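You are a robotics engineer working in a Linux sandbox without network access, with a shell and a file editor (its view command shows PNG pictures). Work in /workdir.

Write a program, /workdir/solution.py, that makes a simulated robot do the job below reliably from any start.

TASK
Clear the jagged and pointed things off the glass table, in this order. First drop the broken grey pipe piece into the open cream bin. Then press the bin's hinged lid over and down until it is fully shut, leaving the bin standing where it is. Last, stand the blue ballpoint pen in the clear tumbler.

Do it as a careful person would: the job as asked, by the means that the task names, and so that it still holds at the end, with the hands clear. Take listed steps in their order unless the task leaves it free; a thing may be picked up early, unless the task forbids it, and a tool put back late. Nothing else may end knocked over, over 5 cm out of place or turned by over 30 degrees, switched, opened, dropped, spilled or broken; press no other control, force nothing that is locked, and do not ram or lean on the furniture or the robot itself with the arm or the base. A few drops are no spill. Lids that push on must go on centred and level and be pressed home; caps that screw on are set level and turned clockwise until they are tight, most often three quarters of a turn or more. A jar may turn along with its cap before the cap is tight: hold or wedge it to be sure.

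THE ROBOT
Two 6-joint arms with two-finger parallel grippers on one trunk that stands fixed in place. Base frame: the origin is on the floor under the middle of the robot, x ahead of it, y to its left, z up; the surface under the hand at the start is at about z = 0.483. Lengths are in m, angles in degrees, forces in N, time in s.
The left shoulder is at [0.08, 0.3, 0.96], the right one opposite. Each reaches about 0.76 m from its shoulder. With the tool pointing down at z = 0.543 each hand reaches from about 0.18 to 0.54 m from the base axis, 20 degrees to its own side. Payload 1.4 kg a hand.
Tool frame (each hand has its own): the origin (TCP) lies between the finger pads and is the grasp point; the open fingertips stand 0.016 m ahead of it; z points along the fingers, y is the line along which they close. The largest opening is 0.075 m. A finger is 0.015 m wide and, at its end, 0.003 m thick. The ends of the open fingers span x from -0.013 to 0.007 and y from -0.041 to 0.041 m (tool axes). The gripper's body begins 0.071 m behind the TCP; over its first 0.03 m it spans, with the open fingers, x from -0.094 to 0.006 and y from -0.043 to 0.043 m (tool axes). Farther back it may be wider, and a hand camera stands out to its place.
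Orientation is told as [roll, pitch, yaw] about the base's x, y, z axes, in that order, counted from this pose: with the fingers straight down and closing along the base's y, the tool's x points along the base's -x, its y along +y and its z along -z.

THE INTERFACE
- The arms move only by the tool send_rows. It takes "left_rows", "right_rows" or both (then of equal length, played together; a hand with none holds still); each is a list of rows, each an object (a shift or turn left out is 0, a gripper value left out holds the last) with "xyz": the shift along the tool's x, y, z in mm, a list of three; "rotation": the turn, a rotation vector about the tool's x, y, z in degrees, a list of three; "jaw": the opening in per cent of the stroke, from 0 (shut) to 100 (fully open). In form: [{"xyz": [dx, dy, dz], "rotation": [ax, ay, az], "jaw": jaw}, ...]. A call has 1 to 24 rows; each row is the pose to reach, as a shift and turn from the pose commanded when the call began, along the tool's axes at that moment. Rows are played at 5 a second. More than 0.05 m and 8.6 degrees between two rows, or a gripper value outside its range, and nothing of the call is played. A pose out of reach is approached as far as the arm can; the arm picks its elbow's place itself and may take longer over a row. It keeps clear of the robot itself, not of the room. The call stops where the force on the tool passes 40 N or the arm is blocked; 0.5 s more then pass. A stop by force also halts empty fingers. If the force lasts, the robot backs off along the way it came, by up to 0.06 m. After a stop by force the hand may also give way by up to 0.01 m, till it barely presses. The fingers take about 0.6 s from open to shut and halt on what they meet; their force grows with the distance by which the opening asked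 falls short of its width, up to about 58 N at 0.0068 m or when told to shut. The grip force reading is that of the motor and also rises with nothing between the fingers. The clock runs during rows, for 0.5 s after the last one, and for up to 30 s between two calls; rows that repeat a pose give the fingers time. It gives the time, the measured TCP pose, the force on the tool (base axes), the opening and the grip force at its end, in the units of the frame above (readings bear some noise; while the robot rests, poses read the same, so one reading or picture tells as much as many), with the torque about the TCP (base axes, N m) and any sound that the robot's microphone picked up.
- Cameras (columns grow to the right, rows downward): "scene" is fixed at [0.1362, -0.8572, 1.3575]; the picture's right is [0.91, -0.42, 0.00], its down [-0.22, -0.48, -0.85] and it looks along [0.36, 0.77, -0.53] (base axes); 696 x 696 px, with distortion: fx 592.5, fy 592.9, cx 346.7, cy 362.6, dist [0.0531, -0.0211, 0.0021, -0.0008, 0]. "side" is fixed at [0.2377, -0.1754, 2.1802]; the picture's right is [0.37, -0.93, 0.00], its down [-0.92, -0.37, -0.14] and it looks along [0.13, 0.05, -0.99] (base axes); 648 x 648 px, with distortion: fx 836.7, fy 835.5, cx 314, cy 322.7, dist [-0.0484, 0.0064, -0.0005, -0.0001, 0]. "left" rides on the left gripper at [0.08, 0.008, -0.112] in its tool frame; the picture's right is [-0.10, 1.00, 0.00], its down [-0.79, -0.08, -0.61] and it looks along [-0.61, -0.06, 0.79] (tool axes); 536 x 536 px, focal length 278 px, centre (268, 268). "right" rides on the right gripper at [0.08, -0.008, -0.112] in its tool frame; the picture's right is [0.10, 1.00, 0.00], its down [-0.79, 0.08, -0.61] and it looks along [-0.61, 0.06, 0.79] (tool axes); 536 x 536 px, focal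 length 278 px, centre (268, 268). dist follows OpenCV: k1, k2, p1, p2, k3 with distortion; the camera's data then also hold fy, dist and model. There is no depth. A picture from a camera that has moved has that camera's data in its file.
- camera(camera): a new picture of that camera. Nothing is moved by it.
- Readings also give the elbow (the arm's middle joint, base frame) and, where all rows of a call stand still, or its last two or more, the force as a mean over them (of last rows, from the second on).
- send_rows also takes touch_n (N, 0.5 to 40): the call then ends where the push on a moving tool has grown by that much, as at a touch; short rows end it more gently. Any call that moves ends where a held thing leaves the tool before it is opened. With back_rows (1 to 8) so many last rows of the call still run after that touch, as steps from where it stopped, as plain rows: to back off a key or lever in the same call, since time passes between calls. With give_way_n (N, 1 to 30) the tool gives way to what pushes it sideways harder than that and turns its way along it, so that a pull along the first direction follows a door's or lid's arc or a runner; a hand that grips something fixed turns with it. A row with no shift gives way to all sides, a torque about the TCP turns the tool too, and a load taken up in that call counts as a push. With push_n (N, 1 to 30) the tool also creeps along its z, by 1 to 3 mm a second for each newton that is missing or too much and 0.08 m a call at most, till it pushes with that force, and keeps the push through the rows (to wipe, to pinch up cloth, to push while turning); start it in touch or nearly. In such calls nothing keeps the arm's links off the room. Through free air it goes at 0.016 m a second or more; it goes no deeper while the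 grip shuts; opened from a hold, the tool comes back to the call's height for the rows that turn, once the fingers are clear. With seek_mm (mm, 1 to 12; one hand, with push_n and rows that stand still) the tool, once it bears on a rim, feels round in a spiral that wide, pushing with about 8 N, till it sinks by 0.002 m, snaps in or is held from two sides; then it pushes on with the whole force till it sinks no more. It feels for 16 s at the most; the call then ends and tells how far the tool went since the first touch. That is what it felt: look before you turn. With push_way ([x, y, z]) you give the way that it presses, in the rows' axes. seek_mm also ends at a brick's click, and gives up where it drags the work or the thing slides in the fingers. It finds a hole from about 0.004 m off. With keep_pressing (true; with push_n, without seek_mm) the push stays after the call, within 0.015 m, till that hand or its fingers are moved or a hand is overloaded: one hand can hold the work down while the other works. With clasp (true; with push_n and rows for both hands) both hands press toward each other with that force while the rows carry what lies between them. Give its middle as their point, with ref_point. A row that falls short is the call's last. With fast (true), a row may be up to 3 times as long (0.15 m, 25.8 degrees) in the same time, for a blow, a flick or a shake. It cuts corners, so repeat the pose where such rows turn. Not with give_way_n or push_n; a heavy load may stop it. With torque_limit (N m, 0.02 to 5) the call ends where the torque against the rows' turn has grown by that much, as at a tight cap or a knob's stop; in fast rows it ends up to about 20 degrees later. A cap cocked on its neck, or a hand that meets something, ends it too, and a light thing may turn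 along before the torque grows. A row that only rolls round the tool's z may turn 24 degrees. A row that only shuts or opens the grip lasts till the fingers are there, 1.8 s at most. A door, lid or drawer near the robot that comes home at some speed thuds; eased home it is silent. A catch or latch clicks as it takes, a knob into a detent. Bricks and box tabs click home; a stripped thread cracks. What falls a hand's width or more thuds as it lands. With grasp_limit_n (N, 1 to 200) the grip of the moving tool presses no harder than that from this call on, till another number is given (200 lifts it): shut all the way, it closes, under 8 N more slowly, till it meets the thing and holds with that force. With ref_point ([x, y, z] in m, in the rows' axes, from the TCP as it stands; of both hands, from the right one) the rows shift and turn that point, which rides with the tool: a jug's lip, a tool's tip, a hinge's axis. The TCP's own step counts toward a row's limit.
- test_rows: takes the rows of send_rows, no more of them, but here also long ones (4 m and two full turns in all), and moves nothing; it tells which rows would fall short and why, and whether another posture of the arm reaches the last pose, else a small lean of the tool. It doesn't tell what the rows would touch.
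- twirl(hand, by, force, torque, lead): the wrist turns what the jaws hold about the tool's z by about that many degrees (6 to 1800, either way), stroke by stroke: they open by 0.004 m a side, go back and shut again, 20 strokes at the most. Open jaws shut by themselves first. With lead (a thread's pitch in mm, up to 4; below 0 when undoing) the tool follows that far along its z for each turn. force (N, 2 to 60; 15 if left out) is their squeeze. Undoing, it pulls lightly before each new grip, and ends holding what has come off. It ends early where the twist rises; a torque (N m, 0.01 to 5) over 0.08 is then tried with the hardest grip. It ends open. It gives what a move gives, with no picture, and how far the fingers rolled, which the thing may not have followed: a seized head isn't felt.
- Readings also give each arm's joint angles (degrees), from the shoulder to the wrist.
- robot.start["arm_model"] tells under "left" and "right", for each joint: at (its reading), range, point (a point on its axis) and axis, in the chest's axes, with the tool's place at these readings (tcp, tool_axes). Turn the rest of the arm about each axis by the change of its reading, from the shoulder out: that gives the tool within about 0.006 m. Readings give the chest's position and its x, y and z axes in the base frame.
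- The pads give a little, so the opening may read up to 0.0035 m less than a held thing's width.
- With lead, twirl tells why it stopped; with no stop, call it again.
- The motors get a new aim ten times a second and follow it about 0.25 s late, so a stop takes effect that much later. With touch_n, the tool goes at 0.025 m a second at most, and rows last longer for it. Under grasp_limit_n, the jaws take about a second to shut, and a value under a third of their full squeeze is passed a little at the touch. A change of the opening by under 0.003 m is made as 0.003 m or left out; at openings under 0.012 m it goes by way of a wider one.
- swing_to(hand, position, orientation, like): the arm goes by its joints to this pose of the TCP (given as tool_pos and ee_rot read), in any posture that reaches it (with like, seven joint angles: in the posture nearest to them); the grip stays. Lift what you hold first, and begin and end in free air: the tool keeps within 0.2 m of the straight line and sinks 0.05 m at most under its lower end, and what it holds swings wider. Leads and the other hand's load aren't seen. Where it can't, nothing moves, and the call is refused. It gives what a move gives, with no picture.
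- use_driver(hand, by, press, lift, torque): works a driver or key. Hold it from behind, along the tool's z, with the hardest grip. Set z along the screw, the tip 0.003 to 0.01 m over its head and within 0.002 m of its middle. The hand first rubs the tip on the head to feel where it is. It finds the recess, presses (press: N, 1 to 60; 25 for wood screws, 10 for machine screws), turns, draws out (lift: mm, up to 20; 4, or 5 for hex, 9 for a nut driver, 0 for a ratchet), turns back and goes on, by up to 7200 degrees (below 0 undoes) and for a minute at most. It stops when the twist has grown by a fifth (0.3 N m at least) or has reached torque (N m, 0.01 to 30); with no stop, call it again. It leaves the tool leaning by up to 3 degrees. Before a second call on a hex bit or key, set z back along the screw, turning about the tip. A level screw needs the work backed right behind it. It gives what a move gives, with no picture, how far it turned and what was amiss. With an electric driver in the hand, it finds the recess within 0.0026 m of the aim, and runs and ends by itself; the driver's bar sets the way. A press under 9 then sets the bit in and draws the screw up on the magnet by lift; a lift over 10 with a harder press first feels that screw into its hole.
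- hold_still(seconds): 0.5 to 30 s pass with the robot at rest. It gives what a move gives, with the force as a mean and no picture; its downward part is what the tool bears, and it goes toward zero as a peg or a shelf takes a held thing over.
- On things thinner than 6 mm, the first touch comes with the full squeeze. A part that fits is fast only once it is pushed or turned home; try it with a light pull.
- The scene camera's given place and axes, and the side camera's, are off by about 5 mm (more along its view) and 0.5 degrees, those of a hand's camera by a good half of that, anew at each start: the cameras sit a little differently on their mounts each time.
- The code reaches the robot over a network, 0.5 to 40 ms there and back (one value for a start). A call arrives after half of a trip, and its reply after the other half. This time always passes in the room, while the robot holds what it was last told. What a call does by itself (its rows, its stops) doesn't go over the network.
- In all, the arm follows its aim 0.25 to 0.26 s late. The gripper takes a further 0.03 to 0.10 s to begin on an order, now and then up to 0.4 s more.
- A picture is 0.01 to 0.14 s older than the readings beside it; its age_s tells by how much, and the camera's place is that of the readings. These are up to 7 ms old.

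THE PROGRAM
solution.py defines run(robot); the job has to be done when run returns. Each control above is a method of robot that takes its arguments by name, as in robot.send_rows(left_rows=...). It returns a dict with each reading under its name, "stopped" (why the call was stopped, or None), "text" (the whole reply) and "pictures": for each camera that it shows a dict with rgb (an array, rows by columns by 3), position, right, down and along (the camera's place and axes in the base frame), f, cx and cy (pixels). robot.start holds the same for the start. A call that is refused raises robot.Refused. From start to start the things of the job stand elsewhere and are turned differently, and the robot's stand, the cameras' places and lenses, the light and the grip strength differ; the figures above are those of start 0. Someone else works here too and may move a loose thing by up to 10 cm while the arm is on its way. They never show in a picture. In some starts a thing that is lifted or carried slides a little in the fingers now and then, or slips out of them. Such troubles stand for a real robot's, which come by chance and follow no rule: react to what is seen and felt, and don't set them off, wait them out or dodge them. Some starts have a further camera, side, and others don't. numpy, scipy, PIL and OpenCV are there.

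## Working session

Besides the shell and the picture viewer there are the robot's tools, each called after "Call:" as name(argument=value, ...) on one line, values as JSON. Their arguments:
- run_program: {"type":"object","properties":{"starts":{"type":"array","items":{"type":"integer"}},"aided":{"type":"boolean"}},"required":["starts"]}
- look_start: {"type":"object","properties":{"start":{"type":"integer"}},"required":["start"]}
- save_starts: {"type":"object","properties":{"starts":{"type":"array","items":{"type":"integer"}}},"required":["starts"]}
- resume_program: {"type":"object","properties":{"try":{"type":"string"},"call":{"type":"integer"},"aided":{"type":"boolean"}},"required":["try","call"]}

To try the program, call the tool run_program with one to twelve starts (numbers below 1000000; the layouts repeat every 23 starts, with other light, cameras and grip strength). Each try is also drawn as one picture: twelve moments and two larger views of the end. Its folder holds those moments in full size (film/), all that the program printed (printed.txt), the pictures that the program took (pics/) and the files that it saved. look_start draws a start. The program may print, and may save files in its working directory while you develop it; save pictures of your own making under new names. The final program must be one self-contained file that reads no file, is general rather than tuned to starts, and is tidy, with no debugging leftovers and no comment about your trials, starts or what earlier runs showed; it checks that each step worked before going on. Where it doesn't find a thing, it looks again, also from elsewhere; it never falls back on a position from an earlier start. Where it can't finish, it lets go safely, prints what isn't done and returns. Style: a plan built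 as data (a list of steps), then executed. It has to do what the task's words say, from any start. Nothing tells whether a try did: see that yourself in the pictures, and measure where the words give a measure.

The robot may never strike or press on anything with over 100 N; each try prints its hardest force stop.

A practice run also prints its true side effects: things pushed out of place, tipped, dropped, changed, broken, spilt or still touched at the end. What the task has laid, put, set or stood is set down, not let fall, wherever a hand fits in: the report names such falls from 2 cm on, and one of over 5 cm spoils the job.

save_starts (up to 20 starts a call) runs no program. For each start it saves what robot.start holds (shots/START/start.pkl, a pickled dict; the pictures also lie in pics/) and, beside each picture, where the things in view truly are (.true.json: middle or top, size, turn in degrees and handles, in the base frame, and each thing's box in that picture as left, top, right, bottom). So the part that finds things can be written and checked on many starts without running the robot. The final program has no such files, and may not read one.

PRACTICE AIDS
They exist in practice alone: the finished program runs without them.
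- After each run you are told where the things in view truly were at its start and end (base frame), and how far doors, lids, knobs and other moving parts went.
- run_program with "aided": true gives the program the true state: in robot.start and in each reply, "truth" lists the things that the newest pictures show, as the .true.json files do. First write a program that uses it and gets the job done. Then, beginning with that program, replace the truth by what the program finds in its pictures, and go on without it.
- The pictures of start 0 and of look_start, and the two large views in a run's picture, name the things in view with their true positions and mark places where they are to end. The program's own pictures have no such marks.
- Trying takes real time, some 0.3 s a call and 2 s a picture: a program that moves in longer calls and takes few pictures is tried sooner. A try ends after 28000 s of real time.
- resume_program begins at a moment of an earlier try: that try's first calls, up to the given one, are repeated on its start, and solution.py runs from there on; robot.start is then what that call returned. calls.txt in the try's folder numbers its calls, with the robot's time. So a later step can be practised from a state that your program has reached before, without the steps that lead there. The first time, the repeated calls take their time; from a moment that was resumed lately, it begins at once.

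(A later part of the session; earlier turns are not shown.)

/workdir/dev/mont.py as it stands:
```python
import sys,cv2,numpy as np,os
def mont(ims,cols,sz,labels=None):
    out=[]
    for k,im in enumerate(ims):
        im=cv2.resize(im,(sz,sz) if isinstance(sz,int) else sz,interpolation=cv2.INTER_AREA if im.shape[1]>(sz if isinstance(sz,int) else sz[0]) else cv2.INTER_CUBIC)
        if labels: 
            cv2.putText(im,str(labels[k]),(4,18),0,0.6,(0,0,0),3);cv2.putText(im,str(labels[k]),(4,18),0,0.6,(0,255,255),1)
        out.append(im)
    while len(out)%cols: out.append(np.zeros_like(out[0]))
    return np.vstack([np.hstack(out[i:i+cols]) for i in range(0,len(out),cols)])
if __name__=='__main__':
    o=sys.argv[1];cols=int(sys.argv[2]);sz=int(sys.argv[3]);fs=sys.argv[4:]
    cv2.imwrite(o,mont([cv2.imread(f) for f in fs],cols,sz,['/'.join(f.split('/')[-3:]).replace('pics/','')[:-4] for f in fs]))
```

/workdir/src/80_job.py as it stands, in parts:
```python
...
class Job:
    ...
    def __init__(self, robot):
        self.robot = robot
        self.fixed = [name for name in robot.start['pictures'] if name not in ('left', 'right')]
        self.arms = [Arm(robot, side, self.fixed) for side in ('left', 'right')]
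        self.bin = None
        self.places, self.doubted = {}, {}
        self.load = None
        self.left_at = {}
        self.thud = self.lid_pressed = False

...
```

```bash
cd /workdir && sed -n 290,520p src/80_job.py; cat dev/dbg.py dev/build.py dev/sum.sh
```

```text
    def pipe_is_in_bin(self):
        """Whether it fell at the bin's mouth and was heard to land in it, or else is nowhere on the table."""
        if not (self.bin and self.left_over(PIPE, self.bin.foot, DRUM.radius + 0.05)):
            return False
        self.clear_hands()
        return self.thud or bool(self.seek(PIPE))

    # ---- the lid

    def lid_angle(self):
        angles = np.r_[0, 3, 6, 10:LID_OPEN:6, LID_OPEN]
        scores = lid_scores([replace(self.bin, lid=angle) for angle in angles], [self.view(camera) for camera in self.fixed])
        DBG('lid', np.round(scores, 2), DBG_LID())
        return angles[np.argmax(scores)]

    def push_lid(self, first, last):
        stroke, arm = best([(*lid_stroke(self.room(arm, [DRUM], alone=True), self.bin, first, last), arm)
                            for arm in self.arms], 'no hand can get at the lid')
        DBG('stroke', arm.side, first, last, arm.linkage.postures([stroke[0], stroke[-1]]))
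        self.park(self.other(arm))
        arm.grip(0)
        self.go(arm, stroke[0])
        arm.way_out = arm.told
        self.bin = replace(self.bin, lid=last)
        arm.play(stroke)
        if last == 0:
            arm.press(-UP, 8)
            self.lid_pressed = True
        arm.withdraw(arm.pose.shifted(0.05 * self.bin.lid_pose(last).R[:, 2]))
        self.park(arm)

    def shut_lid(self):
        """Pushes the lid over, a stretch at a time, and presses it home."""
        self.glance([])
        self.lid_pressed = False
        for _ in range(4):
            self.bin = replace(self.bin, lid=self.lid_angle())
            self.push_lid(self.bin.lid + 13, 0 if self.bin.lid < 55 else self.bin.lid - 45)
            if self.lid_pressed:
                return
        raise Trouble('the lid does not come down')

    def lid_is_shut(self):
        return self.lid_pressed and self.lid_angle() <= LID_SHUT

    # ---- the pen

    def take_pen(self):
        if self.load:
            return
        self.survey(PEN)
        arm, grasp = self.approach(PEN, lambda arm: pen_grasp(
            self.room(arm, [PEN, TUMBLER], alone=True), self.places[PEN], self.places[TUMBLER]))
        arm.line(arm.told.backed(-0.009), 0.006)
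        beyond = arm.feel_table()
        DBG('beyond', 1000 * beyond)
        if np.linalg.norm(beyond) > 0.007:
            goal = arm.true_pose.shifted(beyond + 0.008 * UP)
            arm.withdraw(arm.pose.shifted(0.015 * UP))
            arm.reach(goal)
            arm.press(-UP, 3)
        arm.grip(0.018)
        arm.press(-UP, 3)
        DBG_SNAP(self, arm.side)
        self.lift(arm, PEN, grasp)

    def watch(self, watcher):
        """The watcher's view, placed by the tumbler and told in the frame of the other tool as that is read."""
        view = self.view(watcher.side)
        eye = self.look_closely(watcher, TUMBLER, view)
        view.settle(self.other(watcher).pose.inverse() @ eye)
        return view

    def locate_pen(self, views):
        """Learns from such views the holding arm's bias and the pen's swing in the fingers. Tells if they show the pen."""
        arm, held = self.load.arm, self.load.held
        grip = np.array([held.inverse().p[0], 0, 0])

        def swung(angle):
            axes = turn([0, angle, 0]) @ held.R
            return Pose(held.place(grip) - axes @ grip, axes)

        ends, scores = triangulate(HELD_PEN, views, [swung(angle) for angle in range(-42, 43, 6)], ARM_ERROR)
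        DBG_DUMP(views, held, arm.pose)
        DBG('  pen', np.array(scores), arm.pose.R @ unit(ends[1] - ends[0]), DBG_ERR(PEN, arm.pose @ Pose(ends.mean(0), axes_from([0, 1, 0], ends[1] - ends[0])[:, [2, 0, 1]])))
        if sum(scores) < 1.6 * PEN.chance:
            return False
        self.load.held = swung(turn_of(axes_from([0, 1, 0], ends[1] - ends[0]) @ axes_from([0, 1, 0], held.R[:, 0]).T)[1])
        arm.bias = Pose(arm.pose.R @ (ends.mean(0) - self.load.held.p), np.eye(3))
        arm.load = load_balls(PEN, self.load.held)
        DBG('  swing', turn_of(self.load.held.R @ held.R.T)[1], 'bias', 1000 * arm.bias.p)
        return True

    def insertion(self, like=None):
        return insertion(self.room(self.load.arm, [TUMBLER]), self.places[TUMBLER], self.load.held, like)

    def watch_posts(self, watcher, track):
        """Two poses, well apart, from which the watcher sees the tumbler and the pen over it; their merit comes first."""
        arm, tumbler, pen = self.load.arm, self.places[TUMBLER], track[0] @ self.load.held
        room = self.room(watcher, [TUMBLER])
        room.solids.append(balls(*arm.balls(arm.linkage.postures(track), loaded=False)))
        targets = np.array([tumbler.p, tumbler.p + TUMBLER.height * UP, pen.p, track[0].p])

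        def post(*wishes):
            merit, pose = viewpoint(room, watcher.mount, targets, 0.22, wishes, [TUMBLER.solid(tumbler)])
            return merit, pose, unit(pen.p - (pose @ watcher.mount).p)

        merit, beside, sight = post((track[0].R[:, 1], 0, 30), (UP, 60, 90))
        second_merit, across, second_sight = post((sight, 70, 90), (pen.R[:, 0], 45, 90))
        DBG('posts', merit, second_merit, sight, second_sight, np.degrees(np.arccos(min(1, sight @ second_sight))))
        return (min(merit, second_merit) if abs(sight @ second_sight) < 0.87 else -1), across, beside

    def watched_insertion(self, watcher):
        """The track into the tumbler, from whichever side suits both hands best, and the watcher's two posts."""
        handiest = self.insertion()[1][0].R
        options = [(-1,)]
        for spin in (0, 40, -40, 80, -80, 130, -130, 180):
            merit, track = self.insertion(turn(spin * UP) @ handiest)
            watch_merit, *posts = self.watch_posts(watcher, track) if merit > 0 else (-1,)
            DBG('  side', spin, merit, watch_merit)
            if watch_merit > 0:
                options.append((merit + watch_merit, track, *posts))
        return best(options, 'the pen cannot be brought into the tumbler in view of the other hand')

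    def stand_pen(self):
        """Lowers the pen into the tumbler by stages, guided by the other hand's camera."""
        arm = self.load.arm
        watcher = self.other(arm)
        self.park(watcher)
        self.glance([TUMBLER])
        watcher.grip(STROKE)
        track, across, beside = self.watched_insertion(watcher)
        DBG('insertion', arm.linkage.postures(track[::2]), (track[0] @ self.load.held).R[:, 0])
        self.go(arm, track[0])
        self.go(watcher, across)
        first_view = self.watch(watcher)
        self.go(watcher, beside)
        for stage in range(3):
            self.check_grip()
            if self.locate_pen([first_view, self.watch(watcher)]):
                track, = best([self.insertion(track[0].R)], 'the pen cannot be brought into the tumbler')
            elif stage < 2:
                raise Trouble('the pen is not seen over the tumbler')
            arm.reach(track[stage], 0.004)
            arm.way_out = arm.way_out or arm.told
        self.let_go(0.035)
        arm.withdraw(arm.pose.shifted(track[3].p - track[2].p))
        self.places[PEN] = Pose(self.places[TUMBLER].p + 0.1 * UP, turn([0, 90, 0]))

    def pen_leans(self, views):
        middle = self.places[TUMBLER].p[:2]
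        seen = [search(STOOD_PEN, view, middle - 0.02, middle + 0.02, STOOD_PEN.rests, give=IN_A_GLASS) for view in views]
        DBG('leans', [np.array([s.score for s in one[:3]]) for one in seen])
        pen = agreed(STOOD_PEN, seen)
        DBG('  ', pen and pen.R[:, 0], pen and DBG_ERR(PEN, pen))
        return pen is not None and abs(pen.R[2, 0]) > 0.6

    def pen_is_in_tumbler(self):
        if not (TUMBLER in self.places and self.left_over(PEN, self.places[TUMBLER].p, 2 * TUMBLER.radius)):
            return False
        self.clear_hands()
        if self.pen_leans([self.view(camera) for camera in self.fixed]):
            return True
        arm = self.look_from_above([self.places[TUMBLER].p[:2]])
        view = self.view(arm.side)
        view.settle(self.look_closely(arm, TUMBLER, view))
        return self.pen_leans([view])

    def hands_are_clear(self):
        return not self.load and all(np.abs(arm.posture - arm.rest).max() < 10 for arm in self.arms)


# ---------------------------------------------------------------- the plan

@dataclass
class Step:
    name: str
    actions: tuple
    check: object
    tries: int


PLAN = [
    Step('drop the pipe piece in the bin', (Job.take_pipe, Job.drop_pipe), Job.pipe_is_in_bin, 7),
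    Step("shut the bin's lid", (Job.shut_lid,), Job.lid_is_shut, 4),
    Step('stand the pen in the tumbler', (Job.take_pen, Job.stand_pen), Job.pen_is_in_tumbler, 7),
]
WIND_UP = Step('empty the hands and take them clear', (Job.wind_up,), Job.hands_are_clear, 3)


def attempt(job, action):
    """Runs the action. Gives its result, or False if it went wrong."""
    try:
        DBG('=====', action.__name__)
        return action(job)
    except (Trouble, job.robot.Refused) as trouble:
        print(f'{action.__name__}: {trouble}')
        DBG('TROUBLE', action.__name__, trouble)
        return False


def carry_out(job, step):
    for _ in range(step.tries):
        if any(attempt(job, action) is False for action in step.actions):
            attempt(job, Job.recover)
        if attempt(job, step.check):
            return True
    return False


def run(robot):
    DBG_TRUTH(robot.start)
    job = Job(robot)
    undone = list(itertools.dropwhile(lambda step: carry_out(job, step), PLAN))
    if not carry_out(job, WIND_UP):
        undone.append(WIND_UP)
    DBG('peak MB', __import__('resource').getrusage(0).ru_maxrss // 1024, 'cpu', __import__('time').process_time())
    print('Not done: ' + '; '.join(step.name for step in undone) + '.' if undone else 'The job is done.')
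import pickle
TRUTH, COUNT = {}, [0]
np.set_printoptions(precision=3, suppress=True, linewidth=200)
def DBG(*a):
    with open('log.txt', 'a') as f:
        print(*[np.round(x, 4) if isinstance(x, np.ndarray) else (round(float(x), 4) if isinstance(x, float) else x) for x in a], file=f)
def extra(r):
    skip = ('clock', 'left_', 'right_', 'chest', 'right joints', 'left joints')
    return [l for l in r['text'].split('\n') if not l.startswith(skip)], r['clock']
def truth(r): return {t['name']: t for t in r.get('truth') or []}
def DBG_TRUTH(r): TRUTH.update(truth(r))
def DBG_LID(): return TRUTH.get('pedal bin lid', {}).get('now')
def DBG_ERR(shape, pose):
    t = TRUTH.get({'pipe piece': 'broken pipe piece', 'pen': 'ballpoint pen', 'tumbler': 'tumbler', 'bin': 'pedal bin'}[shape.name])
    if not t: return ''
    c = np.array(t.get('centre', t.get('top')))
    mine = pose.place([0, 0.038, 0]) if shape.name == 'pipe piece' else pose.p
    return 'ERR %s yaw %.0f/%.0f tilt %s' % (np.round(1000 * (mine - c)), bearing(pose.R[:, 0]), t['yaw'], t.get('tilt'))
def DBG_SNAP(job, cam):
    r = job.robot.camera(camera=cam); DBG_TRUTH(r)
    DBG('snap', cam, [(n[:6], t.get('centre'), t.get('yaw'), t.get('tilt')) for n, t in truth(r).items() if n in ('broken pipe piece', 'ballpoint pen')])
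def DBG_DRAW(shape, view, s):
    im = (view.rgb[..., ::-1] * (0.6 + 0.4 * view.clear[..., None])).astype(np.uint8).copy()
    for p in edge_pixels(shape, view, s.pose, s.eye)[1]:
        if np.abs(p).max() < 5000: cv2.circle(im, (int(round(p[0])), int(round(p[1]))), 1, (0, 255, 0), -1)
    COUNT[0] += 1
    cv2.imwrite('fit%02d.jpg' % COUNT[0], im)


def DBG_DUMP(views, held, tool):
    COUNT[0] += 1
    pickle.dump(dict(views=[dict(rgb=v.rgb.astype(np.uint8), clear=v.clear, eye=(v.eye.p, v.eye.R), f=v.focal[0]) for v in views], held=(held.p, held.R), tool=(tool.p, tool.R), truth=dict(TRUTH)), open('held%02d.pkl' % COUNT[0], 'wb'))


def DBG_SEEN(views, seen):
    for v, s in zip(views, seen): DBG_DRAW(PEN, v, s)


import sys,glob
parts=sorted(glob.glob('/workdir/src/*.py'))
if 'final' in sys.argv:
    text=''.join(l for p in parts for l in open(p) if 'DBG' not in l)
else:
    text=''.join(open(p).read() for p in parts[:1]+['/workdir/dev/dbg.py']+parts[1:])
compile(text,'solution.py','exec')
open('/workdir/solution.py','w').write(text.rstrip()+'\n'); print(len(text.split('\n')),'lines')
#!/bin/bash
for d in "$@"; do echo "== $d"; grep -E '^(TROUBLE|grasp|  pen|leans|stroke)' $d/log.txt | sed -e 's/ \[\[.*//' -e 's/array//g' -e 's/\(  pen \[[^]]*\]\) \[[^]]*\]/\1/' | cut -c1-130 | awk '/^  pen/{n++; if(n%4!=1&&n%4!=0) next} {print}'; grep -E '^play' $d/log.txt | python3 -c "
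import sys,re
m=0
for l in sys.stdin:
    f=[float(x) for x in re.search(r' F \[([^]]*)\]',l).group(1).split()]; m=max(m,sum(x*x for x in f)**.5)
print('maxF',round(m,1))"; done
```

```bash
cd /workdir && export OMP_NUM_THREADS=1 OPENBLAS_NUM_THREADS=1 && cat dev/t_pen_plan.py | head -50 && python dev/build.py && timeout 550 python dev/t_pen_plan.py 0 all 2>&1 | tail -30
```

```text
import sys; sys.path.insert(0,'/workdir/dev')
exec(open('/workdir/dev/vt.py').read())
exec(open('/workdir/src/80_job.py').read())
from multiprocessing import Pool
def one(a):
    i,k=a
    s,T=load(i); job=Job(Fake(s))
    b=true_pose('bin',T); job.bin=Bin(b.p,bearing(b.R[:,0]),0)
    pen,tum=true_pose('pen',T),true_pose('tum',T)
    rng=np.random.default_rng(i*100+k)
    while k:
        p=Pose(pen.p+rng.uniform(0.05,0.12)*heading(rng.uniform(0,360)),turn(rng.uniform(0,360)*UP) if k>1 else pen.R)
        pts=p.place(PEN.balls[:,:3])
        if min(so(pts).min() for so in job.bin.body()+[TUMBLER.solid(tum)])>0.02 and p.p[0]>0.2: pen=p; break
    job.places={PEN:pen,TUMBLER:tum}
    t=time.time()
    opts=[(*pen_grasp(job.room(arm,[PEN,TUMBLER],alone=True),pen,tum),arm) for arm in job.arms]
    m,g,arm=max(opts,key=lambda o:o[0]); t=time.time()-t
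    if m<0: return f'{i} {k} NONE pen {pen.p[:2]} {bearing(pen.R[:,0]):.0f}', None
    P=pen@g.tool; el=np.degrees(np.arcsin(unit((P.backed(0.015)@arm.mount).p-P.place([0,0,0.013]))[2]))
    room=job.room(arm,[PEN,TUMBLER],alone=True)
    mi,track=insertion(room,tum,g.held)
    sp=replace(room,solids=room.solids+[TUMBLER.solid(tum)],hand=hand_balls(0.03),free_of_table=range(FINGER_BALLS))
    cp=sp.gaps(arm.linkage.postures([P.backed(0.1),P.backed(0.05),P,P.shifted(0.06*UP)])).min()
    posts=''; ci=-1; wm=-1
    if mi>0:
        for a in job.arms: a.told=a.linkage.pose(a.rest)
        job.places.pop(PEN); job.load=Load(arm,PEN,g.held,pen); arm.load=load_balls(PEN,job.load.held); arm.opening=0.01
        w=job.other(arm); t2=time.time()
        try:
            track,*ps=job.watched_insertion(w); t2=time.time()-t2; wm=job.watch_posts(w,track)[0]
            ci=replace(room,solids=room.solids+[TUMBLER.solid(tum)],hand=hand_balls(0.03)[4:]).gaps(arm.linkage.postures(track)).min()
            arm.told=track[0]; r=job.room(w)
            lean=np.degrees(np.arccos(abs((track[0]@g.held).R[2,0])))
            sights=[unit((track[0]@job.load.held).p-(p@w.mount).p) for p in ps]
            posts='lean %.0f watch %.3f clear %s angle %.0f t %.0f'%(lean,wm,np.round(1000*r.gaps(w.linkage.postures(ps)).min(1)),np.degrees(np.arccos(sights[0]@sights[1])),t2)
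        except Trouble as e: posts='NO POSTS'
    return f'{i} {k} {arm.side:5} m {m:.3f} along {g.tool.p[0]:.3f} skew {np.degrees(np.arcsin(g.tool.R[0,1])):.0f} el {el:.0f} elbow {arm.linkage.postures([P])[0,2]:.0f} cant {np.degrees(np.arcsin(P.R[2,1])):.0f} clear {cp*1000:.0f} ins {mi:.3f} clear {ci*1000:.0f} {posts} t {t:.0f}', (el,cp,ci,mi)
if __name__=='__main__':
    ks=[int(x) for x in sys.argv[1].split(',')]
    with Pool(2) as p: res=p.map(one,[(i,k) for k in ks for i in range(23)],1)
    for r,v in res:
        if len(sys.argv)>2 or v is None or v[0]<45 or min(v[1:3])<0.01 or 'NO' in r: print(r)
    v=np.array([v for _,v in res if v]); print('n',len(res),'el<45',(v[:,0]<45).sum(),'pick<10',(v[:,1]<0.01).sum(),'ins<10',(v[:,2]<0.01).sum(),'no ins',(v[:,3]<0).sum())
1788 lines
0 0 left  m 0.111 along -0.048 skew -0 el 65 elbow 41 cant -10 clear 25 ins 0.067 clear 32 lean 16 watch 0.047 clear [29. 26.] angle 42 t 2 t 0
1 0 left  m 0.123 along -0.048 skew -0 el 68 elbow 54 cant 0 clear 29 ins 0.064 clear 32 lean 23 watch 0.032 clear [24. 37.] angle 55 t 2 t 0
2 0 left  m 0.091 along -0.046 skew 0 el 60 elbow 37 cant 10 clear 30 ins 0.039 clear 13 lean 29 watch 0.053 clear [34. 33.] angle 47 t 1 t 0
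3 0 left  m 0.110 along 0.042 skew -0 el 67 elbow 55 cant -5 clear 27 ins 0.063 clear 23 lean 23 watch 0.042 clear [32. 20.] angle 45 t 2 t 1
4 0 right m 0.104 along 0.038 skew 0 el 51 elbow 52 cant 5 clear 29 ins 0.052 clear 19 lean 23 watch 0.047 clear [30. 38.] angle 63 t 2 t 1
5 0 left  m 0.119 along -0.048 skew -0 el 67 elbow 51 cant -5 clear 27 ins 0.065 clear 32 lean 23 watch 0.043 clear [21. 27.] angle 44 t 2 t 1
6 0 right m 0.094 along 0.045 skew 0 el 35 elbow 81 cant 5 clear 32 ins 0.049 clear 11 lean 16 watch 0.059 clear [35. 32.] angle 40 t 2 t 0
7 0 left  m 0.110 along -0.044 skew -0 el 51 elbow 48 cant -5 clear 37 ins 0.049 clear 22 lean 29 watch 0.041 clear [34. 27.] angle 51 t 2 t 0
8 0 right m 0.092 along -0.044 skew -0 el 52 elbow 43 cant -10 clear 16 ins 0.051 clear 25 lean 23 watch 0.046 clear [33. 24.] angle 62 t 2 t 0
9 0 left  m 0.111 along -0.050 skew 0 el 76 elbow 61 cant 0 clear 23 ins 0.070 clear 34 lean 16 watch 0.039 clear [29. 21.] angle 43 t 2 t 0
10 0 left  m 0.114 along -0.048 skew -0 el 68 elbow 44 cant 5 clear 27 ins 0.062 clear 32 lean 23 watch 0.040 clear [23. 37.] angle 55 t 2 t 0
11 0 left  m 0.070 along 0.044 skew 0 el 43 elbow 72 cant -5 clear 18 ins 0.028 clear 5 lean 23 watch 0.060 clear [34. 27.] angle 63 t 2 t 0
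12 0 left  m 0.110 along -0.048 skew -0 el 65 elbow 41 cant -10 clear 25 ins 0.066 clear 32 lean 23 watch 0.047 clear [35. 32.] angle 44 t 2 t 0
13 0 left  m 0.123 along -0.048 skew -0 el 68 elbow 52 cant 0 clear 29 ins 0.066 clear 28 lean 23 watch 0.032 clear [25. 37.] angle 45 t 2 t 1
14 0 left  m 0.114 along -0.046 skew 0 el 59 elbow 51 cant -5 clear 33 ins 0.053 clear 21 lean 29 watch 0.030 clear [33. 37.] angle 58 t 2 t 1
15 0 left  m 0.108 along -0.051 skew 0 el 35 elbow 78 cant -5 clear 32 ins 0.057 clear 14 lean 8 watch 0.053 clear [29. 22.] angle 44 t 2 t 0
16 0 left  m 0.107 along -0.048 skew 0 el 68 elbow 45 cant 5 clear 24 ins 0.057 clear 16 lean 29 watch 0.052 clear [38. 39.] angle 45 t 1 t 0
17 0 left  m 0.101 along 0.044 skew -0 el 76 elbow 42 cant 0 clear 23 ins 0.062 clear 14 lean 29 watch 0.038 clear [32. 30.] angle 38 t 1 t 0
18 0 left  m 0.107 along 0.040 skew 0 el 59 elbow 51 cant -5 clear 33 ins 0.055 clear 23 lean 23 watch 0.043 clear [40. 24.] angle 46 t 2 t 0
19 0 right m 0.087 along -0.044 skew 0 el 52 elbow 46 cant 0 clear 18 ins 0.034 clear 18 lean 29 watch 0.048 clear [30. 35.] angle 46 t 2 t 0
20 0 right m 0.109 along -0.053 skew -0 el 28 elbow 74 cant 5 clear 30 ins 0.065 clear 22 lean 8 watch 0.060 clear [39. 33.] angle 51 t 2 t 0
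21 0 left  m 0.109 along 0.042 skew 0 el 68 elbow 43 cant 0 clear 29 ins 0.063 clear 28 lean 16 watch 0.044 clear [32. 32.] angle 38 t 2 t 0
22 0 left  m 0.100 along -0.046 skew 0 el 58 elbow 41 cant -10 clear 30 ins 0.047 clear 21 lean 29 watch 0.037 clear [34. 32.] angle 31 t 2 t 1
n 23 el<45 4 pick<10 0 ins<10 1 no ins 0
```

```bash
cd /workdir && python dev/build.py && sed -i "s/if name not in ('left', 'right')\]/if name not in ('left', 'right', 'side')]/" solution.py && grep -n "'side')" solution.py; free -m
```

```text
1788 lines
1316:        self.fixed = [name for name in robot.start['pictures'] if name not in ('left', 'right', 'side')]
               total        used        free      shared  buff/cache   available
Mem:            3984         341        3468          13         396        3643
Swap:              0           0           0
```

Call:
run_program(starts=[106,107,104,112,110,103], aided=true)

```text
start 106: the program ran to its end; ended at 190 s after 87 calls; force stops 0; side effects: none; picture: runs/022_start106/film.png
truly, at the start (base frame, m): broken pipe piece middle [0.307, -0.213, 0.51], turned 96.0 degrees; bin top [0.55, -0.23, 0.507], turned 180.0 degrees; pedal bin lid middle [0.55, -0.378, 0.957], turned to 94.0 degrees (shut 0.0, open 94.0); ballpoint pen middle [0.418, 0.056, 0.488], turned -131.0 degrees; tumbler top [0.253, 0.053, 0.495], turned 175.0 degrees; mobile phone middle [0.564, 0.383, 0.584], turned 160.0 degrees; pedal bin middle [0.55, -0.23, 0.656], turned 180.0 degrees
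truly, at the end (base frame, m): broken pipe piece middle [0.564, -0.172, 0.535], turned -130.0 degrees; bin top [0.55, -0.23, 0.507], turned 180.0 degrees; pedal bin lid middle [0.55, -0.229, 0.846], turned to -0.0 degrees (shut 0.0, open 94.0); ballpoint pen middle [0.258, 0.044, 0.551], turned 124.0 degrees; tumbler top [0.253, 0.053, 0.495], turned 175.0 degrees; mobile phone middle [0.564, 0.383, 0.584], turned 160.0 degrees; plastic bag middle [0.184, 0.52, 0.412]
truly, parts that move: pedal bin lid turns from 0 (shut) to 94 (open) degrees: 94 at the start, -0 to 94 on the way, -0 at the end; pedal turns from 0 (shut) to 6 (open) degrees: -0 at the start, -0 to -0 on the way, -0 at the end
The job is done.

start 107: the program ran to its end; ended at 194 s after 90 calls; force stops 0; side effects: none; picture: runs/022_start107/film.png
truly, at the start (base frame, m): broken pipe piece middle [0.274, -0.157, 0.51], turned 113.0 degrees; pedal bin lid middle [0.55, -0.378, 0.957], turned to 94.0 degrees (shut 0.0, open 94.0); ballpoint pen middle [0.42, 0.039, 0.488], turned -57.0 degrees; tumbler top [0.306, -0.012, 0.495], turned -130.0 degrees; mobile phone middle [0.564, 0.383, 0.584], turned 160.0 degrees; pedal bin middle [0.55, -0.23, 0.656], turned 180.0 degrees
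truly, at the end (base frame, m): broken pipe piece middle [0.602, -0.282, 0.534], turned 159.0 degrees; pedal bin lid middle [0.55, -0.229, 0.846], turned to -0.0 degrees (shut 0.0, open 94.0); ballpoint pen middle [0.299, -0.021, 0.551], turned 45.0 degrees; tumbler top [0.306, -0.012, 0.495], turned -130.0 degrees
truly, parts that move: pedal bin lid turns from 0 (shut) to 94 (open) degrees: 94 at the start, -0 to 94 on the way, -0 at the end; pedal turns from 0 (shut) to 6 (open) degrees: -0 at the start, -0 to -0 on the way, -0 at the end
The job is done.

start 104: the program ran to its end; ended at 242 s after 116 calls; force stops 0; side effects: none; picture: runs/022_start104/film.png
truly, at the start (base frame, m): broken pipe piece middle [0.343, -0.161, 0.51], turned 12.0 degrees; pedal bin lid middle [0.533, -0.166, 0.957], turned to 94.0 degrees (shut 0.0, open 94.0); ballpoint pen middle [0.474, 0.017, 0.488], turned -111.0 degrees; tumbler top [0.259, 0.018, 0.495], turned 0.0 degrees; mobile phone middle [0.564, 0.333, 0.584], turned 160.0 degrees; pedal bin middle [0.546, -0.313, 0.656], turned 5.0 degrees; phone side key middle [0.587, 0.293, 0.584], slid to -0.0 (shut 0.0, open 0.001); pedal middle [0.559, -0.462, 0.522], turned to -0.0 degrees (shut 0.0, open 6.0)
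truly, at the end (base frame, m): broken pipe piece middle [0.508, -0.251, 0.569], turned 141.0 degrees; pedal bin lid middle [0.546, -0.314, 0.846], turned to -0.0 degrees (shut 0.0, open 94.0); ballpoint pen middle [0.257, -0.001, 0.556], turned 96.0 degrees; tumbler top [0.259, 0.018, 0.495], turned 0.0 degrees; plastic bag middle [0.184, 0.47, 0.412]
truly, parts that move: pedal bin lid turns from 0 (shut) to 94 (open) degrees: 94 at the start, -0 to 94 on the way, -0 at the end; phone side key slides from 0 (shut) to 1 (open) mm: -0 at the start, -0 to -0 on the way, -0 at the end; pedal turns from 0 (shut) to 6 (open) degrees: -0 at the start, -0 to -0 on the way, -0 at the end
drop_pipe: the right arm stopped: stopped in row 1 (right hand): the held thing left the tool; the commanded pose is now the measured one
The job is done.

start 112: the program ran to its end; ended at 353 s after 147 calls; force stops 0; side effects: none; picture: runs/022_start112/film.png
truly, at the start (base frame, m): broken pipe piece middle [0.288, -0.144, 0.51], turned 72.0 degrees; pedal bin lid middle [0.567, -0.333, 0.957], turned to 94.0 degrees (shut 0.0, open 94.0); ballpoint pen middle [0.439, -0.016, 0.488], turned -7.0 degrees; tumbler top [0.246, 0.096, 0.495], turned 69.0 degrees; mobile phone middle [0.564, 0.383, 0.584], turned 160.0 degrees; phone side key middle [0.587, 0.343, 0.584], slid to -0.0 (shut 0.0, open 0.001); pedal bin middle [0.571, -0.185, 0.656], turned 179.0 degrees
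truly, at the end (base frame, m): broken pipe piece middle [0.583, -0.156, 0.535], turned -18.0 degrees; pedal bin lid middle [0.571, -0.184, 0.846], turned to -0.0 degrees (shut 0.0, open 94.0); ballpoint pen middle [0.243, 0.107, 0.551], turned -63.0 degrees; tumbler top [0.246, 0.096, 0.495], turned 69.0 degrees
truly, parts that move: pedal bin lid turns from 0 (shut) to 94 (open) degrees: 94 at the start, -0 to 94 on the way, -0 at the end; phone side key slides from 0 (shut) to 1 (open) mm: -0 at the start, -0 to -0 on the way, -0 at the end; pedal turns from 0 (shut) to 6 (open) degrees: -0 at the start, -0 to -0 on the way, -0 at the end
stand_pen: the pen cannot be brought into the tumbler in view of the other hand
stand_pen: the pen cannot be brought into the tumbler in view of the other hand
recover: the left arm stopped: stopped in row 13 (left hand): the held thing left the tool; the commanded pose is now the measured one
stand_pen: the pen is not between the fingers
stand_pen: the tumbler is no longer where it was seen
The job is done.

start 110: the program ran to its end; ended at 211 s after 99 calls; force stops 0; side effects: none; picture: runs/022_start110/film.png
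truly, at the start (base frame, m): broken pipe piece middle [0.298, -0.166, 0.51], turned 90.0 degrees; bin top [0.55, -0.28, 0.507], turned 180.0 degrees; pedal bin lid middle [0.55, -0.428, 0.957], turned to 94.0 degrees (shut 0.0, open 94.0); ballpoint pen middle [0.346, 0.029, 0.488], turned 12.0 degrees; tumbler top [0.33, -0.062, 0.495], turned -103.0 degrees; mobile phone middle [0.564, 0.333, 0.584], turned 160.0 degrees; pedal bin middle [0.55, -0.28, 0.656], turned 180.0 degrees; pedal middle [0.55, -0.13, 0.522], turned to -0.0 degrees (shut 0.0, open 6.0); tumbler middle [0.33, -0.062, 0.529], turned -103.0 degrees
truly, at the end (base frame, m): broken pipe piece middle [0.539, -0.271, 0.535], turned -40.0 degrees; bin top [0.55, -0.28, 0.507], turned -180.0 degrees; pedal bin lid middle [0.55, -0.279, 0.846], turned to -0.0 degrees (shut 0.0, open 94.0); ballpoint pen middle [0.324, -0.071, 0.551], turned 54.0 degrees; tumbler top [0.33, -0.062, 0.495], turned -103.0 degrees
truly, parts that move: pedal bin lid turns from 0 (shut) to 94 (open) degrees: 94 at the start, -0 to 94 on the way, -0 at the end; pedal turns from 0 (shut) to 6 (open) degrees: -0 at the start, -0 to -0 on the way, -0 at the end
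take_pen: the pen is no longer where it was seen
The job is done.

start 103: the program ran to its end; ended at 239 s after 110 calls; force stops 0; side effects: none; picture: runs/022_start103/film.png
truly, at the start (base frame, m): broken pipe piece middle [0.296, -0.092, 0.51], turned 131.0 degrees; pedal bin lid middle [0.55, -0.378, 0.957], turned to 94.0 degrees (shut 0.0, open 94.0); ballpoint pen middle [0.44, 0.088, 0.488], turned 137.0 degrees; tumbler top [0.312, 0.103, 0.495], turned 30.0 degrees; mobile phone middle [0.564, 0.383, 0.584], turned 160.0 degrees; pedal bin middle [0.55, -0.23, 0.656], turned 180.0 degrees; tumbler middle [0.312, 0.103, 0.529], turned 30.0 degrees
truly, at the end (base frame, m): broken pipe piece middle [0.487, -0.252, 0.535], turned -5.0 degrees; pedal bin lid middle [0.55, -0.229, 0.846], turned to -0.0 degrees (shut 0.0, open 94.0); ballpoint pen middle [0.309, 0.076, 0.561], turned -97.0 degrees; tumbler top [0.312, 0.103, 0.495], turned 30.0 degrees; mobile phone middle [0.564, 0.383, 0.584], turned 160.0 degrees
truly, parts that move: pedal bin lid turns from 0 (shut) to 94 (open) degrees: 94 at the start, -0 to 94 on the way, -0 at the end; pedal turns from 0 (shut) to 6 (open) degrees: -0 at the start, -0 to -0 on the way, -0 at the end
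take_pipe: the pipe piece is no longer where it was seen
The job is done.
```

```bash
cd /workdir && grep -h 'peak MB' runs/022_*/log.txt; dev/sum.sh runs/022_start112 runs/022_start104; grep -vE '^play' runs/022_start112/log.txt | sed -n '/take_pen/,$p' | cut -c1-190 | head -120
```

```text
peak MB 363 cpu 46.8491
peak MB 402 cpu 33.2812
peak MB 324 cpu 40.855
peak MB 345 cpu 41.4614
peak MB 363 cpu 49.102
peak MB 345 cpu 92.2595
== runs/022_start112
grasp right [0.    0.001 0.003] 0.075 [ 0.404 -0.123 -0.906]
stroke right 107.0 49.0
stroke right 13.0 0
grasp left [-0.053 -0.001  0.011] 0.03 [ 0.535 -0.003 -0.845]
TROUBLE stand_pen the pen cannot be brought into the tumbler in view of the other hand
TROUBLE stand_pen the pen cannot be brought into the tumbler in view of the other hand
TROUBLE recover the left arm stopped: stopped in row 13 (left hand): the held thing left the tool; the commanded pose is now the m
TROUBLE stand_pen the pen is not between the fingers
leans [([0.181, 0.172, 0.171])]
leans [([0.178, 0.171, 0.162])]
grasp right [-0.044 -0.     0.013] 0.03 [-0.088  0.108 -0.99 ]
TROUBLE stand_pen the tumbler is no longer where it was seen
  pen [0.636 0.776] ERR [11.  5. -5.] yaw -62/-64 tilt 57
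leans [([0.834, 0.83 , 0.634])]
maxF 13.1
== runs/022_start104
grasp right [0.032 0.054 0.006] 0.04 [ 0.169  0.038 -0.985]
TROUBLE drop_pipe the right arm stopped: stopped in row 1 (right hand): the held thing left the tool; the commanded pose is now th
grasp right [0.032 0.054 0.006] 0.04 [ 0.091  0.295 -0.951]
stroke left 107.0 49.0
stroke right 13.0 0
grasp left [-0.048 -0.002  0.013] 0.03 [ 0.113 -0.19  -0.975]
  pen [0.667 0.718] ERR [21. 11. -8.] yaw 95/95 tilt 67
leans [([0.886, 0.88 , 0.772])]
maxF 11.4
===== take_pen
find tumbler [0.258 0.106 0.483] ERR [ 12.  10. -12.] yaw 0/69 tilt None
find pen [ 0.439 -0.01   0.488] ERR [-0.  6. -0.] yaw -8/-7 tilt 7
best 0.1089 no hand can get at the pen
grasp left [-0.053 -0.001  0.011] 0.03 [ 0.535 -0.003 -0.845] [[-48.598  89.575  66.853   0.72   23.54  -34.086]]
close pen [0.748 0.585 0.459 0.364]
  moved [5.475 3.383 0.   ] bias [-2.426 -3.628  4.594] [-0.499 -3.305 -0.072] ERR [ 5.  9. -0.] yaw -12/-7 tilt 7
reach elbow 85 [-1.3  0.2  1.3] [ 0.5 -0.8  0.5]
close pen [0.877 0.737 0.514 0.485]
  moved [9.617 6.893 0.   ] bias [-5.682 -7.398  6.412] [-0.459 -3.508 -0.121] ERR [ 9. 13. -0.] yaw -7/-7 tilt 7
reach elbow 74 [ 0.1 -0.3 -0.3] [-0.2  0.2 -0.3]
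close pen [0.886 0.57  0.483 0.434]
  moved [5.575 4.93  0.   ] bias [-1.745 -5.587  2.898] [-0.098 -3.379 -0.075] ERR [ 5. 11. -0.] yaw -8/-7 tilt 7
reach elbow 69 [-1.5  1.   0.3] [0.1 0.  0.3]
beyond [ 5.302 -0.719 -0.   ]
snap left [('broken', [0.583, -0.156, 0.535], -18.0, 153), ('ballpo', [0.439, -0.017, 0.488], -6.0, 3)]
snap left [('broken', [0.583, -0.156, 0.535], -18.0, 153), ('ballpo', [0.439, -0.021, 0.547], -8.0, 4)]
===== stand_pen
find tumbler [0.258 0.106 0.483] ERR [ 12.  10. -46.] yaw -0/69 tilt 0
posts 0.0182 0.0001 [0.25  0.968 0.021] [0.25  0.968 0.021] 0.0
  side 0 0.0648 -1
posts 0.0001 0.0009 [0.26  0.965 0.021] [-0.004  0.981 -0.194] 19.6296
  side 40 0.0618 -1
posts 0.0202 0.0011 [-0.284  0.959  0.018] [-0.028  0.912 -0.408] 28.9209
  side -40 0.0575 -1
posts 0.0001 0.0006 [0.259 0.966 0.021] [-0.005  0.981 -0.194] 19.6295
  side 80 0.0398 -1
posts 0.0096 0.0001 [-0.281  0.96   0.014] [-0.281  0.96   0.014] 0.0
  side -80 0.0457 -1
posts -0.0088 -0.0088 [-0.372  0.731 -0.571] [-0.372  0.731 -0.571] 0.0
  side 130 0.0199 -1
posts -0.0102 -0.0102 [-0.085  0.18  -0.98 ] [-0.085  0.18  -0.98 ] 0.0
  side -130 0.0519 -1
posts -0.0088 -0.0088 [-0.391  0.728 -0.564] [-0.391  0.728 -0.564] 0.0
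  side 180 0.0444 -1
best -1 the pen cannot be brought into the tumbler in view of the other hand
TROUBLE stand_pen the pen cannot be brought into the tumbler in view of the other hand
===== recover
===== pen_is_in_tumbler
===== take_pen
===== stand_pen
find tumbler [0.258 0.106 0.483] ERR [ 11.  10. -46.] yaw -0/69 tilt 0
posts 0.0177 0.0001 [0.25  0.968 0.021] [0.25  0.968 0.021] 0.0
  side 0 0.0648 -1
posts 0.0001 0.0003 [0.26  0.965 0.021] [-0.004  0.981 -0.194] 19.6296
  side 40 0.0618 -1
posts 0.0188 0.0023 [-0.284  0.959  0.018] [-0.028  0.912 -0.408] 28.9209
  side -40 0.0577 -1
posts 0.0001 0.0001 [0.259 0.966 0.021] [0.259 0.966 0.021] 0.0
  side 80 0.0398 -1
posts 0.0098 0.0001 [-0.281  0.96   0.014] [-0.281  0.96   0.014] 0.0
  side -80 0.0458 -1
posts -0.0088 -0.0088 [-0.372  0.731 -0.571] [-0.372  0.731 -0.571] 0.0
  side 130 0.0199 -1
posts -0.0102 -0.0102 [-0.248  0.963  0.11 ] [-0.248  0.963  0.11 ] 0.0
  side -130 0.052 -1
posts -0.0092 -0.0092 [-0.391  0.728 -0.564] [-0.391  0.728 -0.564] 0.0
  side 180 0.0435 -1
best -1 the pen cannot be brought into the tumbler in view of the other hand
TROUBLE stand_pen the pen cannot be brought into the tumbler in view of the other hand
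===== recover
find tumbler [0.258 0.106 0.483] ERR [ 12.  10. -46.] yaw -0/69 tilt 0
TROUBLE recover the left arm stopped: stopped in row 13 (left hand): the held thing left the tool; the commanded pose is now the measured one
===== pen_is_in_tumbler
===== take_pen
===== stand_pen
find tumbler [0.252 0.105 0.483] ERR [  6.   9. -46.] yaw 0/69 tilt 0
posts 0.0192 0.0069 [-0.274  0.962  0.021] [0.25  0.968 0.021] 30.3645
  side 0 0.0648 0.0069
posts 0.003 0.0143 [-0.266  0.964  0.021] [0.26  0.965 0.021] 30.5173
  side 40 0.0615 0.003
posts 0.0147 0.0001 [-0.284  0.959  0.018] [-0.284  0.959  0.018] 0.0
  side -40 0.0579 -1
posts 0.0064 0.0135 [-0.267  0.963  0.021] [0.259 0.966 0.021] 30.5084
  side 80 0.0398 0.0064
posts 0.0046 0.0001 [-0.281  0.96   0.014] [-0.281  0.96   0.014] 0.0
  side -80 0.0466 -1
posts -0.0101 -0.0101 [-0.473  0.881  0.014] [-0.473  0.881  0.014] 0.0
  side 130 0.0199 -1
posts -0.0101 -0.0101 [-0.421 -0.073 -0.904] [-0.421 -0.073 -0.904] 0.0
  side -130 0.0523 -1
posts -0.0101 -0.0101 [-0.473  0.881  0.014] [-0.473  0.881  0.014] 0.0
  side 180 0.0429 -1
best 0.0717 the pen cannot be brought into the tumbler in view of the other hand
insertion [[-16.611  56.771  98.271  54.495 -42.37  -49.944]
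 [-15.797  82.116  82.027  46.034 -41.965 -48.991]] [ 0.098  0.098 -0.99 ]
close tumbler [0.574 0.4   0.355 0.076]
  moved [-16.626  -1.505   0.   ] bias [17.236  3.046 -5.273] [-2.973  1.009  0.028] ERR [-10.   8. -46.] yaw 0/69 tilt 0
TROUBLE stand_pen the pen is not between the fingers
===== recover
===== pen_is_in_tumbler
leans [array([0.181, 0.172, 0.171])]
   None None
best 0.0606 no hand can look there
close tumbler [ 0.761  0.059 -0.043 -0.09 ]
  moved [-13.692 -13.656   0.   ] bias [ 18.401  10.581 -10.644] [-1.325 -2.675  0.011] ERR [ -7.  -4. -46.] yaw -0/69 tilt 0
leans [array([0.178, 0.171, 0.162])]
   None None
===== take_pen
find tumbler [0.256 0.107 0.483] ERR [ 10.  11. -46.] yaw -0/69 tilt 0
find pen [ 0.363 -0.047  0.488] ERR [-0.  9. -0.] yaw -51/-51 tilt 9
best 0.0968 no hand can get at the pen
grasp right [-0.044 -0.     0.013] 0.03 [-0.088  0.108 -0.99 ] [[ 49.121  87.822  65.106  25.67    7.877 -79.875]]
close pen [0.929 0.557 0.458 0.343]
  moved [-7.078  2.281  0.   ] bias [ 8.994 -3.504 -3.801] [-1.108 -1.016  0.057] ERR [-7. 11. -0.] yaw -51/-51 tilt 9
reach elbow 77 [ 0.6 -2.4  0.1] [-0.4  0.   0.2]
close pen [0.889 0.885 0.492 0.451]
  moved [-7.575  1.603  0.   ] bias [10.734 -3.045 -2.777] [-1.6   -1.444  0.022] ERR [-8. 10. -0.] yaw -51/-51 tilt 9
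reach elbow 73 [ 2.2  1.7 -0.5] [-0.3 -0.3  0.2]
close pen [0.918 0.468 0.452 0.314]
  moved [-7.574  0.927  0.   ] bias [10.779 -2.5   -4.468] [-1.286 -1.273 -0.033] ERR [-8. 10. -0.] yaw -51/-51 tilt 9
reach elbow 70 [ 0.8  0.5 -0.1] [ 0.1 -0.1  0.2]
beyond [-0.313  0.325 -0.   ]
snap right [('broken', [0.583, -0.156, 0.535], -18.0, 153), ('ballpo', [0.363, -0.056, 0.488], -51.0, 9)]
snap right [('broken', [0.583, -0.156, 0.535], -18.0, 153), ('ballpo', [0.363, -0.057, 0.546], -50.0, 5)]
===== stand_pen
find tumbler [0.256 0.105 0.483] ERR [ 10.   9. -46.] yaw 0/69 tilt 0
posts 0.0514 0.0559 [-0.586 -0.524 -0.618] [ 0.506 -0.846 -0.166] 75.57
  side 0 0.0508 0.0514
posts 0.0582 0.042 [-0.278 -0.866 -0.415] [-0.375 -0.523 -0.765] 28.9461
```

View /workdir/runs/022_start112/film.png

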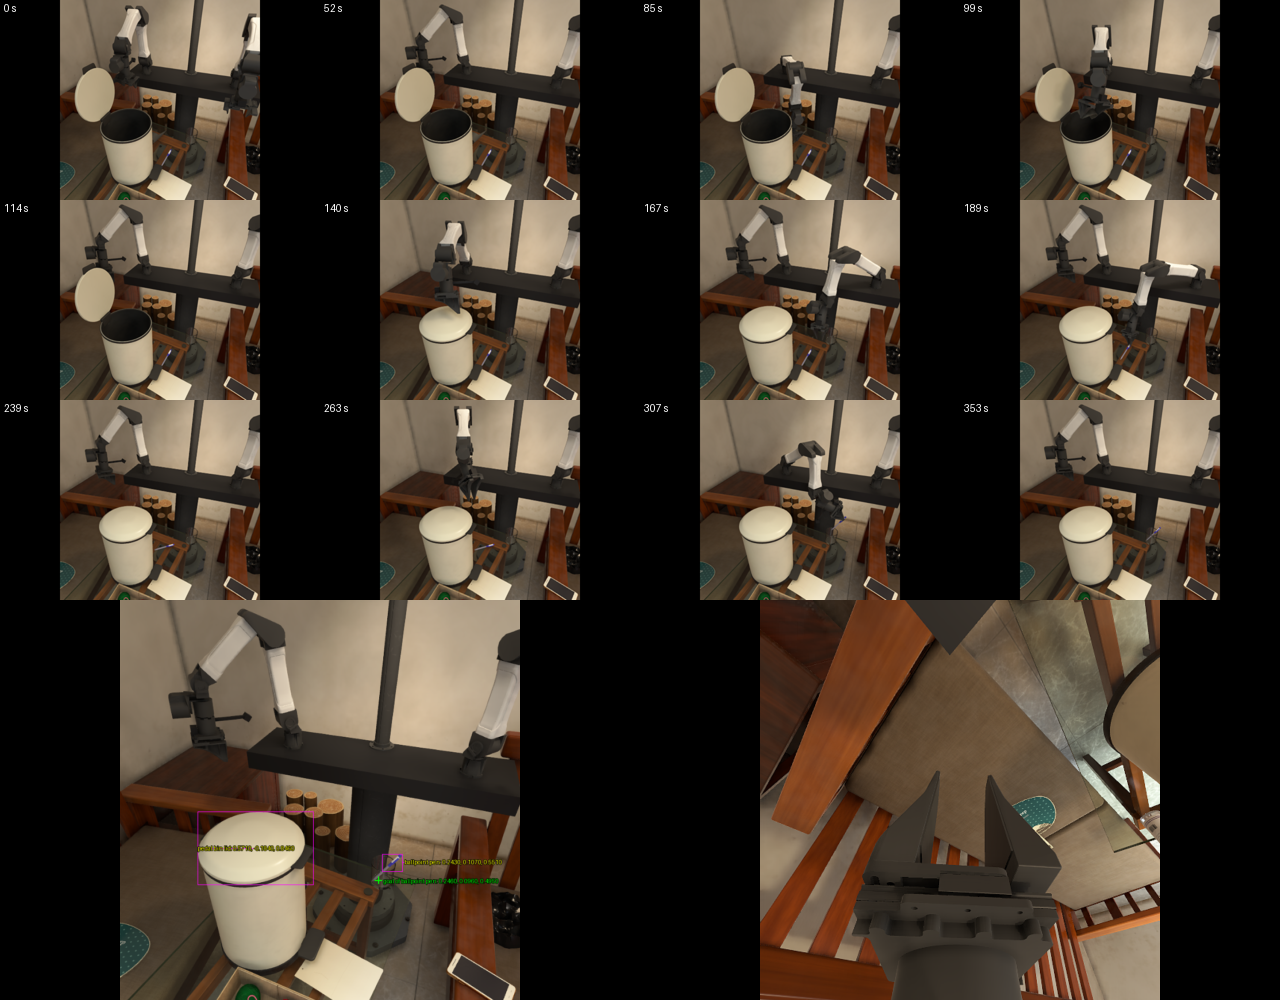

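```bash
cd /workdir && grep -vE '^(play|posts|  side)' runs/022_start112/log.txt | tail -42 | cut -c1-190; ls runs/022_start112/pics | tail -22 | tr '\n' ' '
```

```text
snap right [('broken', [0.583, -0.156, 0.535], -18.0, 153), ('ballpo', [0.363, -0.057, 0.546], -50.0, 5)]
===== stand_pen
find tumbler [0.256 0.105 0.483] ERR [ 10.   9. -46.] yaw 0/69 tilt 0
best 0.1022 the pen cannot be brought into the tumbler in view of the other hand
insertion [[ 54.822  57.884 104.555 -41.5    45.81  -23.258]
 [ 52.453  83.421  90.695 -51.854  47.828 -25.072]] [ 0.126 -0.468 -0.875]
close tumbler [0.082 0.065 0.054 0.019]
TROUBLE stand_pen the tumbler is no longer where it was seen
===== recover
===== pen_is_in_tumbler
===== take_pen
===== stand_pen
find tumbler [0.256 0.106 0.483] ERR [ 10.  10. -46.] yaw -0/69 tilt 0
best 0.0906 the pen cannot be brought into the tumbler in view of the other hand
insertion [[ 53.007  57.628  96.869 -20.013  59.24  -40.164]
 [ 50.355  81.698  83.12  -26.999  61.078 -44.007]] [ 0.242 -0.42  -0.875]
close tumbler [ 0.643  0.035  0.015 -0.046]
  moved [ 11.204 -13.759   0.   ] bias [ -3.649  15.925 -14.866] [ 2.044 -4.219 -0.347] ERR [ 21.  -4. -46.] yaw -0/69 tilt 0
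close tumbler [ 0.708  0.123  0.037 -0.05 ]
  moved [-0.058 -5.261  0.   ] bias [  4.615   5.064 -14.415] [ 2.218 -6.786 -0.523] ERR [ 10.   4. -46.] yaw -0/69 tilt 0
  pen [0.636 0.776] [ 0.265 -0.504 -0.822] ERR [11.  5. -5.] yaw -62/-64 tilt 57
  swing 5.2252 bias [ 18.658  -1.509 -18.278]
best 0.0346 the pen cannot be brought into the tumbler
reach elbow 104 [0.1 2.1 2.4] [ 0.5 -0.2  0.2]
close tumbler [ 0.74  -0.026 -0.073 -0.077]
  moved [ 0.373 -1.748  0.   ] bias [  5.48    2.804 -17.463] [ 2.26  -5.867  0.004] ERR [ 10.   8. -46.] yaw 0/69 tilt 0
  pen [0.62  0.805] [ 0.15  -0.405 -0.902] ERR [11.  3. -4.] yaw -70/-74 tilt 66
  swing -0.2219 bias [ 17.557  -0.347 -18.358]
best 0.0402 the pen cannot be brought into the tumbler
reach elbow 96 [ 0.  -1.2 -1.3] [-0.1 -0.1  0. ]
close tumbler [ 0.655 -0.065 -0.079 -0.105]
  moved [ 0.58  -2.823  0.   ] bias [  5.336   3.71  -16.335] [ 2.175 -5.99  -0.015] ERR [ 10.   7. -46.] yaw -0/69 tilt 0
  pen [0.632 0.706] [ 0.133 -0.409 -0.903] ERR [ 11.   2. -10.] yaw -72/-74 tilt 65
  swing -0.7502 bias [ 17.738  -2.692 -24.017]
best 0.0416 the pen cannot be brought into the tumbler
reach elbow 90 [-0.  -0.   1.1] [-0.1  0.1 -0.3]
===== pen_is_in_tumbler
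leans [array([0.834, 0.83 , 0.634])]
   [ 0.332 -0.569 -0.752] ERR [3. 9. 2.] yaw -60/-63 tilt 56
===== wind_up
===== hands_are_clear
peak MB 345 cpu 92.2595
127_right.json 127_right.png 134_right.json 134_right.png 138_right.json 138_right.png 139_scene.json 139_scene.png 145_left.json 145_left.png 148_scene.json 148_scene.png 152_left.json 152_left.png 156_left.json 156_left.png 159_left.json 159_left.png 162_left.json 162_left.png 170_scene.json 170_scene.png 
```

```bash
cd /workdir && python dev/mont.py dev/m1.jpg 2 536 runs/022_start112/pics/145_left.png runs/022_start112/pics/152_left.png; grep -n -B8 'close tumbler \[0.082' runs/022_start112/log.txt | cut -c1-220
```

```text
256-posts 0.0425 0.0542 [-0.469 -0.778 -0.416] [ 0.517 -0.841 -0.157] 61.4772
257-  side 180 0.0001 0.0425
258-best 0.1022 the pen cannot be brought into the tumbler in view of the other hand
259-insertion [[ 54.822  57.884 104.555 -41.5    45.81  -23.258]
260- [ 52.453  83.421  90.695 -51.854  47.828 -25.072]] [ 0.126 -0.468 -0.875]
261-play right 20 p [0.245 0.15  0.719] err [-0.1  1.9 -2.2] [-0.8  0.2 -0.6] F [ 1.   2.  -4.1] o 0.0115 None ([], 289.9)
262-play left 24 p [0.301 0.296 0.717] err [-0.5  1.6  1.3] [0.6 0.1 0.1] F [-1.6 -1.4  5.4] o 0.0749 None ([], 296.1)
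263-play left 7 p [0.227 0.257 0.691] err [ 0.1  0.5 -0.8] [ 0.5 -0.2 -0.5] F [-0.6 -2.   3. ] o 0.0749 None ([], 298.0)
264:close tumbler [0.082 0.065 0.054 0.019]
```

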